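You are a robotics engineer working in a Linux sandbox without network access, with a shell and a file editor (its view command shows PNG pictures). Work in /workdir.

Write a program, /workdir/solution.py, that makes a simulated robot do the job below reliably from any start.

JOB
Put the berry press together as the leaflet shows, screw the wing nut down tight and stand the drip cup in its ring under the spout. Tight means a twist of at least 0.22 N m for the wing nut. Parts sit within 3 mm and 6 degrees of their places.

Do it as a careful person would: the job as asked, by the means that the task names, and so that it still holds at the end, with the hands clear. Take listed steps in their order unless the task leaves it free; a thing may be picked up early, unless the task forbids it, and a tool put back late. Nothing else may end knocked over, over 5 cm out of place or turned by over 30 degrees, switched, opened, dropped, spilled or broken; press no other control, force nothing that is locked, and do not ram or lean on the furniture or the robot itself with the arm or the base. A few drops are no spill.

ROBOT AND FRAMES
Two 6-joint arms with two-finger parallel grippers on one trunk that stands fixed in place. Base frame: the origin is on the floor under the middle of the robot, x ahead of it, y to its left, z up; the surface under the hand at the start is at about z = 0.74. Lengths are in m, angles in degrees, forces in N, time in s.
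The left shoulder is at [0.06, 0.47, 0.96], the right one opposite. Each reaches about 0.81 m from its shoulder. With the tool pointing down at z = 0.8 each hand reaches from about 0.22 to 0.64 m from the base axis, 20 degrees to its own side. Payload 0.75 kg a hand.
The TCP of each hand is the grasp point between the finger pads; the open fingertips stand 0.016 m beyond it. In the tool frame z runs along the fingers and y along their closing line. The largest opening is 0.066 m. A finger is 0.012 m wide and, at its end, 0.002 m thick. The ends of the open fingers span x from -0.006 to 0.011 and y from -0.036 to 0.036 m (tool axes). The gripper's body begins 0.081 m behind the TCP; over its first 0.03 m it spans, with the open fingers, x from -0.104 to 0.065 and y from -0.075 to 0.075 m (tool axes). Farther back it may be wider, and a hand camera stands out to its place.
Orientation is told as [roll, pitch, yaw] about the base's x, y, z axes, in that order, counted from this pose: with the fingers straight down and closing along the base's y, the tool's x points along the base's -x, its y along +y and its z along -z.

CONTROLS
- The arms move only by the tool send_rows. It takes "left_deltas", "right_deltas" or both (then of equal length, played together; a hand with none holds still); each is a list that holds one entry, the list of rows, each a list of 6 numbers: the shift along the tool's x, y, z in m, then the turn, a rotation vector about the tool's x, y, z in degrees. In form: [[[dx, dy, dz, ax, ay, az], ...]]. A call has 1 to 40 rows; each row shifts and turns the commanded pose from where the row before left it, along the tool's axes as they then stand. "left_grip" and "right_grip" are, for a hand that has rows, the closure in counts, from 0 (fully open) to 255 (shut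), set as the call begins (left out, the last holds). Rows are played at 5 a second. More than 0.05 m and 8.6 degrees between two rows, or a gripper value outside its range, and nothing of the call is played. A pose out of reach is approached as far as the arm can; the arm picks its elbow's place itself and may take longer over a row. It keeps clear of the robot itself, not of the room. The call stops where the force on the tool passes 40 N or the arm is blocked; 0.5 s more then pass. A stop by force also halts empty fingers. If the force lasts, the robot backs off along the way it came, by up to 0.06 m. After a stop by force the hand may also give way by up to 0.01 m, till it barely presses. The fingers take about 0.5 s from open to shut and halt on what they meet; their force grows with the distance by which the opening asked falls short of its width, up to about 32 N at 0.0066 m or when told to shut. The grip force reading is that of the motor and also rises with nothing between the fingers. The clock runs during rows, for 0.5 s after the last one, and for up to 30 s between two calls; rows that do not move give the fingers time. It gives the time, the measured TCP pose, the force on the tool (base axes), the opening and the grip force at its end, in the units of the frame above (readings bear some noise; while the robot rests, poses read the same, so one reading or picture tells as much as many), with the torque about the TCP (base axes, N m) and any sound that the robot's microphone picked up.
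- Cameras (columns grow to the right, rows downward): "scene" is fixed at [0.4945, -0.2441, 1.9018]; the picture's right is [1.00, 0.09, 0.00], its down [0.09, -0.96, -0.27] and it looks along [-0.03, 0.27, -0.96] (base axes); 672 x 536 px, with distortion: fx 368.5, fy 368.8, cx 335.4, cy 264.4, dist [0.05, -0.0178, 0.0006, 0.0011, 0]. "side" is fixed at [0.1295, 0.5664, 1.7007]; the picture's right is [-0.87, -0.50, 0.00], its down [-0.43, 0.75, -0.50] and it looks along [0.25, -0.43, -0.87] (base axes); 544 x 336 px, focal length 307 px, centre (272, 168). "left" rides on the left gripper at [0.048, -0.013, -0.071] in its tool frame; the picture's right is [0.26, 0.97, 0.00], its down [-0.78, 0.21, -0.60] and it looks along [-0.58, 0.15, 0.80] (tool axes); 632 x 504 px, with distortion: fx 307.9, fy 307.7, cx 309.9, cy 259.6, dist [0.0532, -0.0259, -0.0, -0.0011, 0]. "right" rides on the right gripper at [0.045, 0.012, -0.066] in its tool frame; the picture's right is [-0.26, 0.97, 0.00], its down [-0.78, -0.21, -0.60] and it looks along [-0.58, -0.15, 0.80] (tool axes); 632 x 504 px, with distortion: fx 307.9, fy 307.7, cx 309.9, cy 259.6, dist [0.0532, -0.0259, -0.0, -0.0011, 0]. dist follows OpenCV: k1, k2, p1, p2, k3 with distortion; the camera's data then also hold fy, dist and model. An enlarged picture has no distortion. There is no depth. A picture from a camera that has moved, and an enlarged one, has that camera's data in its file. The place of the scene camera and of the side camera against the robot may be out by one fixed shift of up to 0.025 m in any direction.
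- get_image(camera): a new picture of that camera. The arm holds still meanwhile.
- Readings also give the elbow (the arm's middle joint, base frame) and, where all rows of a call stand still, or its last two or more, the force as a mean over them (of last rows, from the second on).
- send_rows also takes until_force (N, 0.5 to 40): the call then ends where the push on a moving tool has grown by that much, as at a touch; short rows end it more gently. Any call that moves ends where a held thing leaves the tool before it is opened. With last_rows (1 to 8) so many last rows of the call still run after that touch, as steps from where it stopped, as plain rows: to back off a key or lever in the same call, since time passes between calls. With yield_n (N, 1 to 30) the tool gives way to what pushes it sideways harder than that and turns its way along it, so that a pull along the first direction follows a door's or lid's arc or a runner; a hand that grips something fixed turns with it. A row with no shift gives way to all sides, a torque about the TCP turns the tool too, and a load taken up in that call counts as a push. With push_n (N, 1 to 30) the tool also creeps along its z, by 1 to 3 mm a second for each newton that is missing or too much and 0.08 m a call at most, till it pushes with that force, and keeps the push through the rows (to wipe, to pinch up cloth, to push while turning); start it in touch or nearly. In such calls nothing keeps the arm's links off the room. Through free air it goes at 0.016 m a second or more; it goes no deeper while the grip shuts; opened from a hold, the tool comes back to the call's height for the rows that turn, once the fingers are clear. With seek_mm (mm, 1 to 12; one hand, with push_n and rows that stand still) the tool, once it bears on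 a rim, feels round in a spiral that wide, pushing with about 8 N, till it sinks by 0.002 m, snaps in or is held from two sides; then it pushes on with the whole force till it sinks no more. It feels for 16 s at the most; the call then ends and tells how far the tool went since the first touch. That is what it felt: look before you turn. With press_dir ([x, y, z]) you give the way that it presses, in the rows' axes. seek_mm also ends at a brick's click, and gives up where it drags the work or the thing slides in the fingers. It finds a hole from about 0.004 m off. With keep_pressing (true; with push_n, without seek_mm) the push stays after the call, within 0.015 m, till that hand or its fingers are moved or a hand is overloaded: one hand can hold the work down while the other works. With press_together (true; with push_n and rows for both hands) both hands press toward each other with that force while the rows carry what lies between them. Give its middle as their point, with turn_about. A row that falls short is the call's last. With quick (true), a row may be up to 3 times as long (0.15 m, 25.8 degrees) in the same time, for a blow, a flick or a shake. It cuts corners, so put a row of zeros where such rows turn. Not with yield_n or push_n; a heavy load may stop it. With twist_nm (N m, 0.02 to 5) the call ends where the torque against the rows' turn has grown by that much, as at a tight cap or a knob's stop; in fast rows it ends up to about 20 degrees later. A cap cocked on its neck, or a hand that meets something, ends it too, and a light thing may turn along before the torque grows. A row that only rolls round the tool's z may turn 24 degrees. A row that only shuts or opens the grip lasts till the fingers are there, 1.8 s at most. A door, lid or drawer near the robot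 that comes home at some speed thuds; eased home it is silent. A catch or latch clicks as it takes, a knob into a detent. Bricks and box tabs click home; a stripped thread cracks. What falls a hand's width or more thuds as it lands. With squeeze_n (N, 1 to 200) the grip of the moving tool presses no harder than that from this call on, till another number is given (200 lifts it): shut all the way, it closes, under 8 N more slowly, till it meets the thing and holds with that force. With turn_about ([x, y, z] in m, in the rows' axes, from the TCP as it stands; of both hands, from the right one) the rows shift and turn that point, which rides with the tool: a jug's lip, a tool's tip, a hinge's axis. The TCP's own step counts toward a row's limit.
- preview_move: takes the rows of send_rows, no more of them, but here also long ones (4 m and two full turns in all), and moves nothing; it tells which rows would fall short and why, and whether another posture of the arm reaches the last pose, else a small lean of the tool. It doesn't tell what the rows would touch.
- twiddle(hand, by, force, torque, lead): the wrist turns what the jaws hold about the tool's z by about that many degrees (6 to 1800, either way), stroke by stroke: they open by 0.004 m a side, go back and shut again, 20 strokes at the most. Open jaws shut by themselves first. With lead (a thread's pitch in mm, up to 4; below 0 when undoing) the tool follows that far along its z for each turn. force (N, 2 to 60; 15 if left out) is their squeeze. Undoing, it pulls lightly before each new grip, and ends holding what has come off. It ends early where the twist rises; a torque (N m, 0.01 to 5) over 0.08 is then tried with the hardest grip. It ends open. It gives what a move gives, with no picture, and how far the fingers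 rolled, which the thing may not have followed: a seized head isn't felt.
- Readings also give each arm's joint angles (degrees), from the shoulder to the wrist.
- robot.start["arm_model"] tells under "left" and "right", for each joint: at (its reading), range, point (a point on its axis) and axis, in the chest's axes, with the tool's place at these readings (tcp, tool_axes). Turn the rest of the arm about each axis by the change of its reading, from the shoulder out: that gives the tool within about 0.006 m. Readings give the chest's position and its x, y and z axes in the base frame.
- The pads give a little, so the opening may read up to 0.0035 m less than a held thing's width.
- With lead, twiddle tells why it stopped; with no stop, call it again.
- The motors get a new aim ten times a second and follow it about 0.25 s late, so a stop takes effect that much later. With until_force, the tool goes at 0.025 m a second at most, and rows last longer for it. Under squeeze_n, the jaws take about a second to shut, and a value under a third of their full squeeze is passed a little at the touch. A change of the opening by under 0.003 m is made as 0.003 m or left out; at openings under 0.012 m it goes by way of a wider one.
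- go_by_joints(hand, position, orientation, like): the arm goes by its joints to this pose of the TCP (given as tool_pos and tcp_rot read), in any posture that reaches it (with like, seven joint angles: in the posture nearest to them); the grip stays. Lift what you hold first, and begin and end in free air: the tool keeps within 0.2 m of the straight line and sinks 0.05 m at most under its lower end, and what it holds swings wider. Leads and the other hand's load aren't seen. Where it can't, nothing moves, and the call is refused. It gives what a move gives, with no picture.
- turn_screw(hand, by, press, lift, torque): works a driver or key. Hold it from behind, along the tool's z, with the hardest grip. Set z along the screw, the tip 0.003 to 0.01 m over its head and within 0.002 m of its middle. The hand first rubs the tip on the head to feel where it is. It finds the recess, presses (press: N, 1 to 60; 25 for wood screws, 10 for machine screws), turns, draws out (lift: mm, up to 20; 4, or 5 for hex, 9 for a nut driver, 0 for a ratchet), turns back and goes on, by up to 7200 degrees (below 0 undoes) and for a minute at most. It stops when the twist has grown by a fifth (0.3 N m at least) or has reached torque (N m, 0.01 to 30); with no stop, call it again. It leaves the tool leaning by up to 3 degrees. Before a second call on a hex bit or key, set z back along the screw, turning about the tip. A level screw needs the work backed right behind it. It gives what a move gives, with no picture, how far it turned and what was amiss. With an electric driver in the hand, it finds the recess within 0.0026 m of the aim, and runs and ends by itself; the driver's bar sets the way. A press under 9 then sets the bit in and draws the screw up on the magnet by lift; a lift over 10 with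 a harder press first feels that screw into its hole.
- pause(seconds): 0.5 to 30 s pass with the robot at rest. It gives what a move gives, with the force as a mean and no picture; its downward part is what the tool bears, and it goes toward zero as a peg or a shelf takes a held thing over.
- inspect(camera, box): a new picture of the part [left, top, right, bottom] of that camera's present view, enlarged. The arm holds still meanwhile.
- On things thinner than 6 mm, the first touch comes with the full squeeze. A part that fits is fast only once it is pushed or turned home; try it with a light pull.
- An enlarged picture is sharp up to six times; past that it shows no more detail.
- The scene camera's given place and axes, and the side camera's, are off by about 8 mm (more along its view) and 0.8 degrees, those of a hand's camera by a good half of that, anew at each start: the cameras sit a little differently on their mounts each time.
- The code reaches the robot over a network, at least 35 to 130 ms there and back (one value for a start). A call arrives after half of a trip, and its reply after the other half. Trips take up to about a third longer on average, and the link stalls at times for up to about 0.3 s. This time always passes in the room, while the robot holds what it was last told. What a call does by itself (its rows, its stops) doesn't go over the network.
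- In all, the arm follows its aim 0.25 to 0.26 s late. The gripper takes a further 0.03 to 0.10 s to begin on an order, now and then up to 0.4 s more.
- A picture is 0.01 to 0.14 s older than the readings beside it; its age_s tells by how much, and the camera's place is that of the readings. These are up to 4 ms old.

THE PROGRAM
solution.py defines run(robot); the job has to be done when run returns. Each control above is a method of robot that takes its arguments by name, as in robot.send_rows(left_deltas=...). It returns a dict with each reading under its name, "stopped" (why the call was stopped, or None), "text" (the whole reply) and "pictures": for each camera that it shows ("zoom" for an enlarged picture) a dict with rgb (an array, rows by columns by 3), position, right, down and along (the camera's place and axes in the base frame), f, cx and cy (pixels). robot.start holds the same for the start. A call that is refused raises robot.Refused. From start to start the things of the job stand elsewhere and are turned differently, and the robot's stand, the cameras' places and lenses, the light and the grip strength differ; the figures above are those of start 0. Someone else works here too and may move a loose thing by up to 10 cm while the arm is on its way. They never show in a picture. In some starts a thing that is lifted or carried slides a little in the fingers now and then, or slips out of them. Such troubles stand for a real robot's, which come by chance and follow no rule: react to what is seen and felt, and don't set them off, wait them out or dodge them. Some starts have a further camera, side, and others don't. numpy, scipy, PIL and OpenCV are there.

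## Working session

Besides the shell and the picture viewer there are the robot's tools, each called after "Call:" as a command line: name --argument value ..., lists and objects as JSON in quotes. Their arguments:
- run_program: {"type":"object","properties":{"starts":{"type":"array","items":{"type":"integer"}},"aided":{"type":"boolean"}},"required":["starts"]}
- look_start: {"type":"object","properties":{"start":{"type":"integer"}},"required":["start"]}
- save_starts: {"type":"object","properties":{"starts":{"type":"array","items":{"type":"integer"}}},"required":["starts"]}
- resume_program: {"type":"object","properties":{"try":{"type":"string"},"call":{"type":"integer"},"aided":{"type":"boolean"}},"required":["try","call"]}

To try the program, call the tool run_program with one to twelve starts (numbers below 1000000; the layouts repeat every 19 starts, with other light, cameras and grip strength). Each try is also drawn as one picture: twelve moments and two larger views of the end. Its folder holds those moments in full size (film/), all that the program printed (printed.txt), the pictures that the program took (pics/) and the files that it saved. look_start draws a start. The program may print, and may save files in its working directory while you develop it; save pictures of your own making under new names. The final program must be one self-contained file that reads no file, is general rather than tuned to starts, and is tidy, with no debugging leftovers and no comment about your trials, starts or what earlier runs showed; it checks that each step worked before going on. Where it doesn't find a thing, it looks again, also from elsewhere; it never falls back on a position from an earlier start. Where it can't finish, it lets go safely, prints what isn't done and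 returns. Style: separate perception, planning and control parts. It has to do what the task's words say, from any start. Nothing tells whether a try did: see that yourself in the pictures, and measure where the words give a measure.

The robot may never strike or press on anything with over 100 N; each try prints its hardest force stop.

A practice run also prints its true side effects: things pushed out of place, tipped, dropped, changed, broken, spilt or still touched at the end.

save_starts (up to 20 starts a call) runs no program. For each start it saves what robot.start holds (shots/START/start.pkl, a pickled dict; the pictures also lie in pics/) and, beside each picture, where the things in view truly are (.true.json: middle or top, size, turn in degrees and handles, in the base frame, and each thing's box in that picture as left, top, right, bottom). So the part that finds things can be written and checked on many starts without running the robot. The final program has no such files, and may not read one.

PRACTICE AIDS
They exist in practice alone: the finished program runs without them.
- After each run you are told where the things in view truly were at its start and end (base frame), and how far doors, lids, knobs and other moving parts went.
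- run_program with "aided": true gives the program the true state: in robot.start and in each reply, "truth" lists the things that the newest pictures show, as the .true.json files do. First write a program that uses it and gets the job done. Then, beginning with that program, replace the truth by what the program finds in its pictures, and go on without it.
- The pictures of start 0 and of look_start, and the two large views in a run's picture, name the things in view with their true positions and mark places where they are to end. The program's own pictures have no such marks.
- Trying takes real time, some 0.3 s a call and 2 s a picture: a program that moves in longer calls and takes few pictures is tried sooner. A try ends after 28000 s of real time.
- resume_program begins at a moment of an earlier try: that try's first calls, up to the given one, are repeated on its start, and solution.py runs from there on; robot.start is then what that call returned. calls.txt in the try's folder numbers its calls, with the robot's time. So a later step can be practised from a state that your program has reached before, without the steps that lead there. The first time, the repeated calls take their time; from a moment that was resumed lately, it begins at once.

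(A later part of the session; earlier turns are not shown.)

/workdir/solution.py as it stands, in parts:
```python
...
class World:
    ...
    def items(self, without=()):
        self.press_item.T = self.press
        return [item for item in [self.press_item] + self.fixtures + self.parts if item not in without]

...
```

Call:
run_program --starts '[108,109,110,122,121]'

```text
start 108: the program ran to its end; ended at 1548 s after 756 calls; force stops 0; side effects: none; picture: runs/080_start108/film.png
truly, at the start (base frame, m): sieve disc middle [0.363, -0.149, 0.759], turned 78.0 degrees; basket stave middle [0.397, 0.255, 0.779], turned 173.0 degrees; basket stave middle [0.508, 0.539, 0.787], turned 53.0 degrees; basket stave middle [0.442, 0.57, 0.779], turned -80.0 degrees; basket stave middle [0.288, 0.167, 0.779], turned -8.0 degrees; basket stave middle [0.591, 0.243, 0.779], turned -78.0 degrees; basket stave middle [0.493, 0.241, 0.76], turned -90.0 degrees; basket stave middle [0.664, 0.291, 0.779], turned -95.0 degrees; basket stave middle [0.431, 0.516, 0.787], turned 107.0 degrees; steel hoop middle [0.578, 0.418, 0.763], turned 94.0 degrees; press plate middle [0.465, -0.427, 0.77], turned -160.0 degrees; spacer block middle [0.651, 0.141, 0.745], turned -44.0 degrees; spacer block middle [0.664, -0.343, 0.75], turned 77.0 degrees; thrust washer middle [0.493, -0.298, 0.76], turned -91.0 degrees; drip cup middle [0.386, -0.248, 0.765], turned 61.0 degrees; wing nut middle [0.697, -0.184, 0.752], turned 163.0 degrees
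truly, at the end (base frame, m): sieve disc middle [0.438, 0.12, 0.825], turned 2.0 degrees; basket stave middle [0.477, 0.159, 0.853], turned -135.0 degrees; basket stave middle [0.438, 0.174, 0.853], turned -90.0 degrees; basket stave middle [0.399, 0.159, 0.853], turned -45.0 degrees; basket stave middle [0.477, 0.081, 0.853], turned -45.0 degrees; basket stave middle [0.493, 0.12, 0.853], turned 180.0 degrees; basket stave middle [0.383, 0.12, 0.853], turned 0.0 degrees; basket stave middle [0.438, 0.065, 0.853], turned -90.0 degrees; basket stave middle [0.399, 0.081, 0.853], turned -135.0 degrees; steel hoop middle [0.438, 0.121, 0.881], turned -89.0 degrees; press plate middle [0.438, 0.121, 0.866], turned 34.0 degrees; spacer block middle [0.437, 0.12, 0.901], turned -14.0 degrees; spacer block middle [0.439, 0.12, 0.912], turned 150.0 degrees; thrust washer middle [0.438, 0.12, 0.922], turned 179.0 degrees; drip cup middle [0.436, -0.014, 0.775], turned 136.0 degrees; wing nut middle [0.438, 0.12, 0.938], turned -176.0 degrees
The press is together, the nut is tight, the cup is in its ring.

start 109: the program ran to its end; ended at 1511 s after 760 calls; force stops 0; side effects: none; picture: runs/080_start109/film.png
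truly, at the start (base frame, m): sieve disc middle [0.367, -0.231, 0.759], turned 93.0 degrees; basket stave middle [0.464, 0.347, 0.787], turned 53.0 degrees; basket stave middle [0.344, 0.323, 0.787], turned -5.0 degrees; basket stave middle [0.391, 0.616, 0.779], turned -78.0 degrees; basket stave middle [0.64, 0.156, 0.779], turned -115.0 degrees; basket stave middle [0.302, 0.578, 0.779], turned -87.0 degrees; basket stave middle [0.588, 0.252, 0.779], turned 133.0 degrees; basket stave middle [0.289, 0.226, 0.779], turned 61.0 degrees; basket stave middle [0.634, 0.261, 0.779], turned -178.0 degrees; steel hoop middle [0.521, 0.501, 0.76], turned 114.0 degrees; press plate middle [0.348, -0.402, 0.77], turned -120.0 degrees; spacer block middle [0.619, 0.016, 0.745], turned -88.0 degrees; spacer block middle [0.502, -0.393, 0.745], turned -81.0 degrees; thrust washer middle [0.458, -0.31, 0.76], turned -90.0 degrees; drip cup middle [0.363, -0.131, 0.765], turned -27.0 degrees; wing nut middle [0.573, -0.188, 0.76], turned 0.0 degrees
truly, at the end (base frame, m): sieve disc middle [0.438, 0.119, 0.825], turned -27.0 degrees; basket stave middle [0.399, 0.081, 0.853], turned -135.0 degrees; basket stave middle [0.438, 0.173, 0.853], turned -90.0 degrees; basket stave middle [0.399, 0.159, 0.853], turned -45.0 degrees; basket stave middle [0.477, 0.159, 0.853], turned -135.0 degrees; basket stave middle [0.477, 0.081, 0.853], turned 135.0 degrees; basket stave middle [0.493, 0.12, 0.853], turned 0.0 degrees; basket stave middle [0.438, 0.065, 0.853], turned -90.0 degrees; basket stave middle [0.383, 0.12, 0.853], turned 180.0 degrees; steel hoop middle [0.438, 0.12, 0.881], turned -90.0 degrees; press plate middle [0.437, 0.12, 0.866], turned 83.0 degrees;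 spacer block middle [0.438, 0.12, 0.912], turned -54.0 degrees; spacer block middle [0.438, 0.12, 0.901], turned -165.0 degrees; thrust washer middle [0.438, 0.119, 0.922], turned 54.0 degrees; drip cup middle [0.438, -0.014, 0.775], turned -162.0 degrees; wing nut middle [0.438, 0.12, 0.938], turned 37.0 degrees
The press is together, the nut is tight, the cup is in its ring.

start 110: the program ran to its end; ended at 1545 s after 783 calls; force stops 0; side effects: none; picture: runs/080_start110/film.png
truly, at the start (base frame, m): sieve disc middle [0.383, -0.361, 0.759], turned 75.0 degrees; basket stave middle [0.359, 0.1, 0.787], turned 69.0 degrees; basket stave middle [0.299, 0.148, 0.787], turned 132.0 degrees; basket stave middle [0.29, 0.197, 0.787], turned -171.0 degrees; basket stave middle [0.532, 0.389, 0.779], turned 50.0 degrees; basket stave middle [0.421, 0.333, 0.787], turned 95.0 degrees; basket stave middle [0.291, 0.387, 0.779], turned 105.0 degrees; basket stave middle [0.593, 0.045, 0.779], turned 35.0 degrees; basket stave middle [0.64, -0.058, 0.779], turned 27.0 degrees; steel hoop middle [0.555, 0.188, 0.762], turned 1.0 degrees; press plate middle [0.369, -0.54, 0.778], turned -83.0 degrees; spacer block middle [0.489, -0.591, 0.745], turned 88.0 degrees; spacer block middle [0.544, -0.315, 0.753], turned -132.0 degrees; thrust washer middle [0.458, -0.51, 0.76], turned -90.0 degrees; drip cup middle [0.596, -0.534, 0.765], turned -67.0 degrees; wing nut middle [0.578, -0.429, 0.76], turned 15.0 degrees
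truly, at the end (base frame, m): sieve disc middle [0.437, -0.08, 0.825], turned -91.0 degrees; basket stave middle [0.438, -0.135, 0.853], turned 90.0 degrees; basket stave middle [0.477, -0.119, 0.853], turned 134.0 degrees; basket stave middle [0.493, -0.08, 0.853], turned 180.0 degrees; basket stave middle [0.383, -0.08, 0.853], turned 180.0 degrees; basket stave middle [0.477, -0.041, 0.853], turned -135.0 degrees; basket stave middle [0.438, -0.025, 0.853], turned -90.0 degrees; basket stave middle [0.399, -0.119, 0.853], turned 45.0 degrees; basket stave middle [0.399, -0.041, 0.853], turned -45.0 degrees; steel hoop middle [0.438, -0.081, 0.881], turned -90.0 degrees; press plate middle [0.439, -0.08, 0.866], turned 158.0 degrees; spacer block middle [0.438, -0.079, 0.912], turned -3.0 degrees; spacer block middle [0.438, -0.079, 0.901], turned 106.0 degrees; thrust washer middle [0.438, -0.081, 0.922], turned 149.0 degrees; drip cup middle [0.436, -0.214, 0.775], turned 86.0 degrees; wing nut middle [0.438, -0.08, 0.938], turned 19.0 degrees
sieve disc: the sieve disc is not where it was
The press is together, the nut is tight, the cup is in its ring.

start 122: the program ran to its end; ended at 1562 s after 822 calls; force stops 0; side effects: none; picture: runs/080_start122/film.png
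truly, at the start (base frame, m): sieve disc middle [0.505, -0.533, 0.751], turned 7.0 degrees; basket stave middle [0.461, 0.484, 0.779], turned 6.0 degrees; basket stave middle [0.42, 0.516, 0.779], turned -73.0 degrees; basket stave middle [0.369, 0.016, 0.779], turned -166.0 degrees; basket stave middle [0.398, -0.049, 0.779], turned -8.0 degrees; basket stave middle [0.531, 0.192, 0.787], turned -150.0 degrees; basket stave middle [0.443, 0.303, 0.787], turned -4.0 degrees; basket stave middle [0.713, 0.118, 0.779], turned -28.0 degrees; basket stave middle [0.507, 0.326, 0.787], turned 113.0 degrees; steel hoop middle [0.656, 0.275, 0.76], turned -11.0 degrees; press plate middle [0.46, -0.344, 0.778], turned -173.0 degrees; spacer block middle [0.59, -0.288, 0.753], turned 49.0 degrees; spacer block middle [0.448, -0.24, 0.753], turned 31.0 degrees; thrust washer middle [0.548, -0.4, 0.76], turned -90.0 degrees; drip cup middle [0.635, -0.43, 0.765], turned -29.0 degrees; wing nut middle [0.692, -0.247, 0.76], turned -144.0 degrees
truly, at the end (base frame, m): sieve disc middle [0.538, 0.019, 0.825], turned -76.0 degrees; basket stave middle [0.499, -0.019, 0.853], turned -135.0 degrees; basket stave middle [0.593, 0.02, 0.853], turned -1.0 degrees; basket stave middle [0.538, -0.035, 0.853], turned 90.0 degrees; basket stave middle [0.577, -0.02, 0.853], turned -45.0 degrees; basket stave middle [0.577, 0.059, 0.853], turned -135.0 degrees; basket stave middle [0.499, 0.059, 0.853], turned 135.0 degrees; basket stave middle [0.538, 0.075, 0.853], turned -89.0 degrees; basket stave middle [0.483, 0.02, 0.853], turned -180.0 degrees; steel hoop middle [0.538, 0.021, 0.881], turned -89.0 degrees; press plate middle [0.539, 0.02, 0.866], turned 6.0 degrees;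 spacer block middle [0.538, 0.019, 0.912], turned 159.0 degrees; spacer block middle [0.538, 0.019, 0.901], turned 166.0 degrees; thrust washer middle [0.538, 0.019, 0.922], turned 58.0 degrees; drip cup middle [0.536, -0.115, 0.775], turned 45.0 degrees; wing nut middle [0.538, 0.02, 0.938], turned -164.0 degrees
screwing down: the fingertips ride up on the wing nut
The press is together, the nut is tight, the cup is in its ring.

start 121: the program ran to its end; ended at 1834 s after 908 calls; force stops 0; side effects: none; picture: runs/080_start121/film.png
truly, at the start (base frame, m): sieve disc middle [0.353, -0.328, 0.759], turned -94.0 degrees; basket stave middle [0.245, 0.394, 0.787], turned -15.0 degrees; basket stave middle [0.611, 0.143, 0.747], turned 168.0 degrees; basket stave middle [0.467, 0.424, 0.787], turned 154.0 degrees; basket stave middle [0.247, 0.031, 0.779], turned 7.0 degrees; basket stave middle [0.425, 0.289, 0.787], turned 62.0 degrees; basket stave middle [0.225, -0.028, 0.779], turned 143.0 degrees; basket stave middle [0.323, 0.104, 0.755], turned -84.0 degrees; basket stave middle [0.523, 0.07, 0.747], turned -107.0 degrees; steel hoop middle [0.568, 0.32, 0.759], turned 4.0 degrees; press plate middle [0.352, -0.505, 0.778], turned 119.0 degrees; spacer block middle [0.482, -0.315, 0.753], turned -80.0 degrees; spacer block middle [0.458, -0.406, 0.753], turned -94.0 degrees; thrust washer middle [0.452, -0.484, 0.76], turned -94.0 degrees; drip cup middle [0.588, -0.459, 0.765], turned 48.0 degrees; wing nut middle [0.591, -0.287, 0.76], turned 97.0 degrees
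truly, at the end (base frame, m): sieve disc middle [0.388, -0.03, 0.825], turned -176.0 degrees; basket stave middle [0.388, -0.085, 0.853], turned -90.0 degrees; basket stave middle [0.333, -0.03, 0.853], turned 0.0 degrees; basket stave middle [0.349, -0.069, 0.853], turned -135.0 degrees; basket stave middle [0.443, -0.03, 0.853], turned -1.0 degrees; basket stave middle [0.427, 0.009, 0.853], turned -135.0 degrees; basket stave middle [0.427, -0.069, 0.853], turned 135.0 degrees; basket stave middle [0.388, 0.025, 0.853], turned -90.0 degrees; basket stave middle [0.35, 0.009, 0.853], turned 135.0 degrees; steel hoop middle [0.388, -0.029, 0.881], turned -89.0 degrees; press plate middle [0.389, -0.029, 0.866], turned -17.0 degrees; spacer block middle [0.389, -0.031, 0.912], turned 117.0 degrees; spacer block middle [0.388, -0.029, 0.901], turned 87.0 degrees; thrust washer middle [0.388, -0.03, 0.922], turned 160.0 degrees; drip cup middle [0.387, -0.164, 0.775], turned 34.0 degrees; wing nut middle [0.388, -0.03, 0.938], turned 20.0 degrees
sieve disc: the right arm stopped: stopped in row 6 (right hand): the held thing left the tool; the commanded pose is now the measured one
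The press is together, the nut is tight, the cup is in its ring.
```

```bash
cd /workdir && for d in runs/079_* runs/080_*; do echo "$d $(cmp -s $d/solution.py solution.py && echo same)"; done; grep -n "RING_X\|RING_FLOOR" solution.py | cut -c1-170; grep -n "def centre" -A26 src/50_arm.py | grep -v "#D"; grep -n "def see_seated" -A26 src/38_eyes.py | grep -v "#D"; ls runs/080_start122; python3 - <<'E'
import math
T={117:((.388,.07),(.388,-.065)),104:((.438,-.08),(.438,-.213)),105:((.438,.12),(.438,-.014)),106:((.438,-.13),(.437,-.265)),107:((.438,.12),(.437,-.013)),108:((.438,.12),(.436,-.014)),109:((.438,.12),(.438,-.014)),110:((.438,-.08),(.436,-.214)),122:((.538,.02),(.536,-.115)),121:((.388,-.03),(.387,-.164))}
for s,(p,c) in T.items(): print(s,round(1e3*(c[0]-p[0])),round(1e3*(c[1]-p[1])),round(1e3*math.hypot(c[0]-p[0],c[1]-p[1]+.133),1))
E
grep -il "ring\|place\|goal\|target" start0/pics/*.json shots/0/pics/*.json 2>/dev/null | head
```

```text
runs/079_start104 same
runs/079_start105 same
runs/079_start106 same
runs/079_start107 same
runs/079_start117 same
runs/080_start108 same
runs/080_start109 same
runs/080_start110 same
runs/080_start121 same
runs/080_start122 same
389:SPINDLE_TOP, RING_X, RING_FLOOR = 206.4 * MM, 132.8 * MM, 19.5 * MM
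1598:            [Goal("drip cup", CUP, press @ upright((RING_X, 0, RING_FLOOR)), 5 * MM, ((22, 25), (22, 7), (0, 7)))]]
210:    def centre(self, seat):
211-        """Slides the held part, which has come down, to the middle of a seat that leaves it play."""
212-        for _ in range(7):
213-            stray = (self.held_pose - seat)[:3, 3] * [1, 1, 0]
215-            if np.linalg.norm(stray) < 1 * MM:
216-                return
217-            self.through([shifted(self.aimed_pose, -0.6 * stray)], free=False)
218-
219-    def set_opening(self, opening):
220-        counts = int(np.clip(round(255 * (1 - opening / FULL_OPENING)), 0, 255))
221-        self._send([], 3, **{self.name + "_grip": counts})
222-
223-    def close(self, kind, width):
224-        """Shuts the fingers on a part, the last millimetres gently. The thin cup is held lightly."""
225-        self.set_opening(width + 4 * MM)
226-        self._send([], 7, squeeze_n=12 if kind is CUP else 200, **{self.name + "_grip": 255})
227-        self.strength = max(self.strength, self.squeeze)
228-
229-    def release(self, hold):
230-        """Opens the fingers and withdraws them the way that a hold has room for."""
231-        self.held = None
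232-        self.set_opening(hold.opening)
233-        self.through([shifted(self.aimed_pose, APPROACH * hold.room)], free=False)
228:    def see_seated(self, arm, part):
229-        """The seat of a built-in part as it appears to this arm, and the step from it to the part if that is seen."""
230-        view = self.hand_view(arm)
231-        press = self.see_press(arm, view)
232-        seat = press.T @ inverse(self.world.press) @ part.T
233-        cov = spread(2 * MM, 4 * DEG) if part.kind is CUP else spread(0.8 * MM, 1 * DEG)
234-        fit = thorough_fit(view, part.shape, seat, cov, self.hiding(arm, [part]), hops=3)
235-        step = step_between(seat, fit.T)
239-        return seat, step if fit.quality > 0.45 else None
calls.txt
film
film.png
pics
printed.txt
solution.py
117 0 -135 2.0
104 0 -133 0.0
105 0 -134 1.0
106 -1 -135 2.2
107 -1 -133 1.0
108 -2 -134 2.2
109 0 -134 1.0
110 -2 -134 2.2
122 -2 -135 2.8
121 -1 -134 1.4
```

View /workdir/runs/080_start122/film.png

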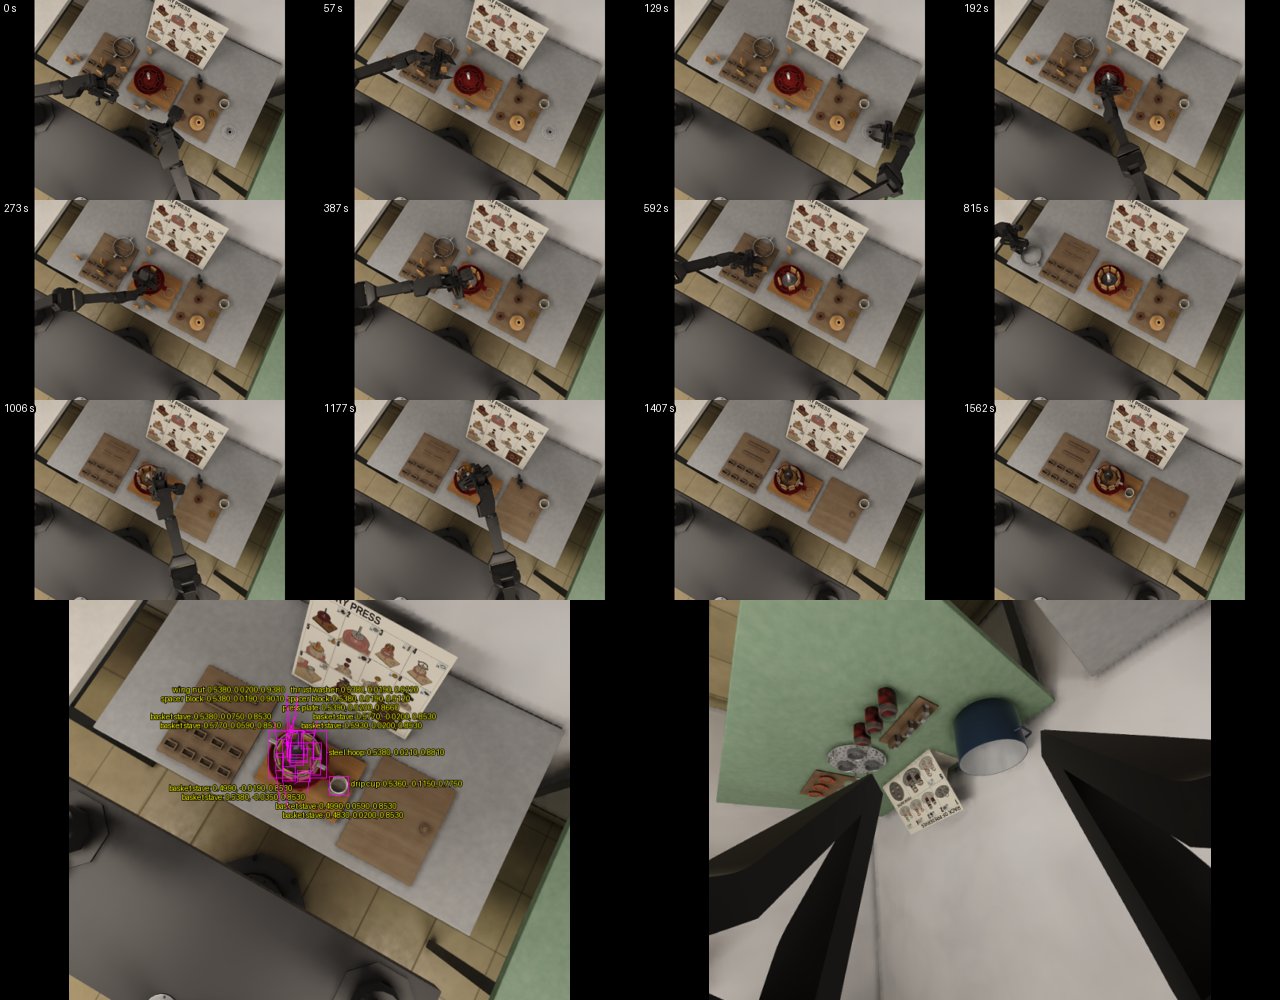

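View /workdir/runs/080_start121/film.png

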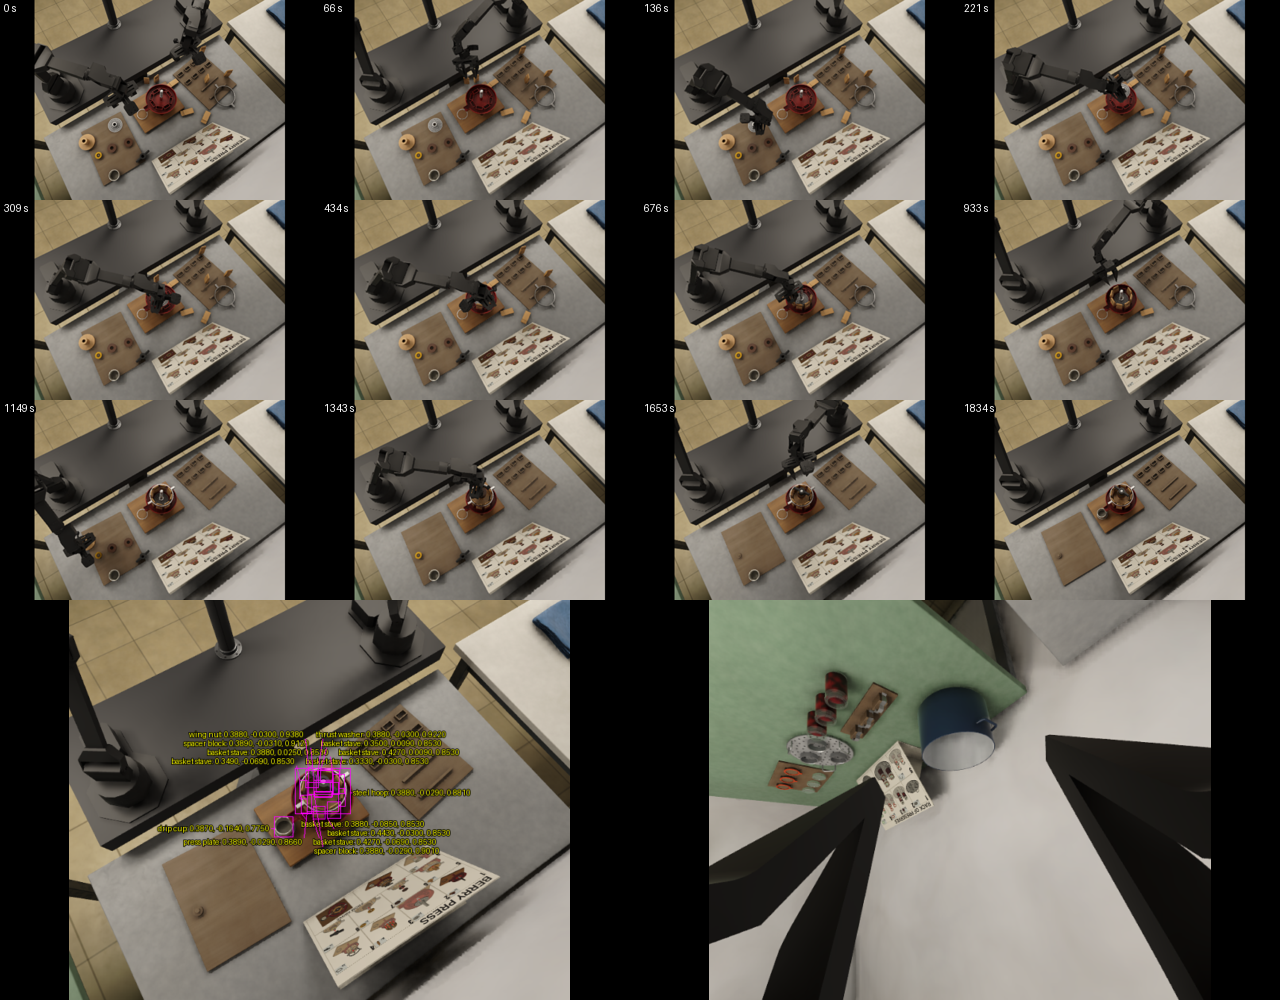

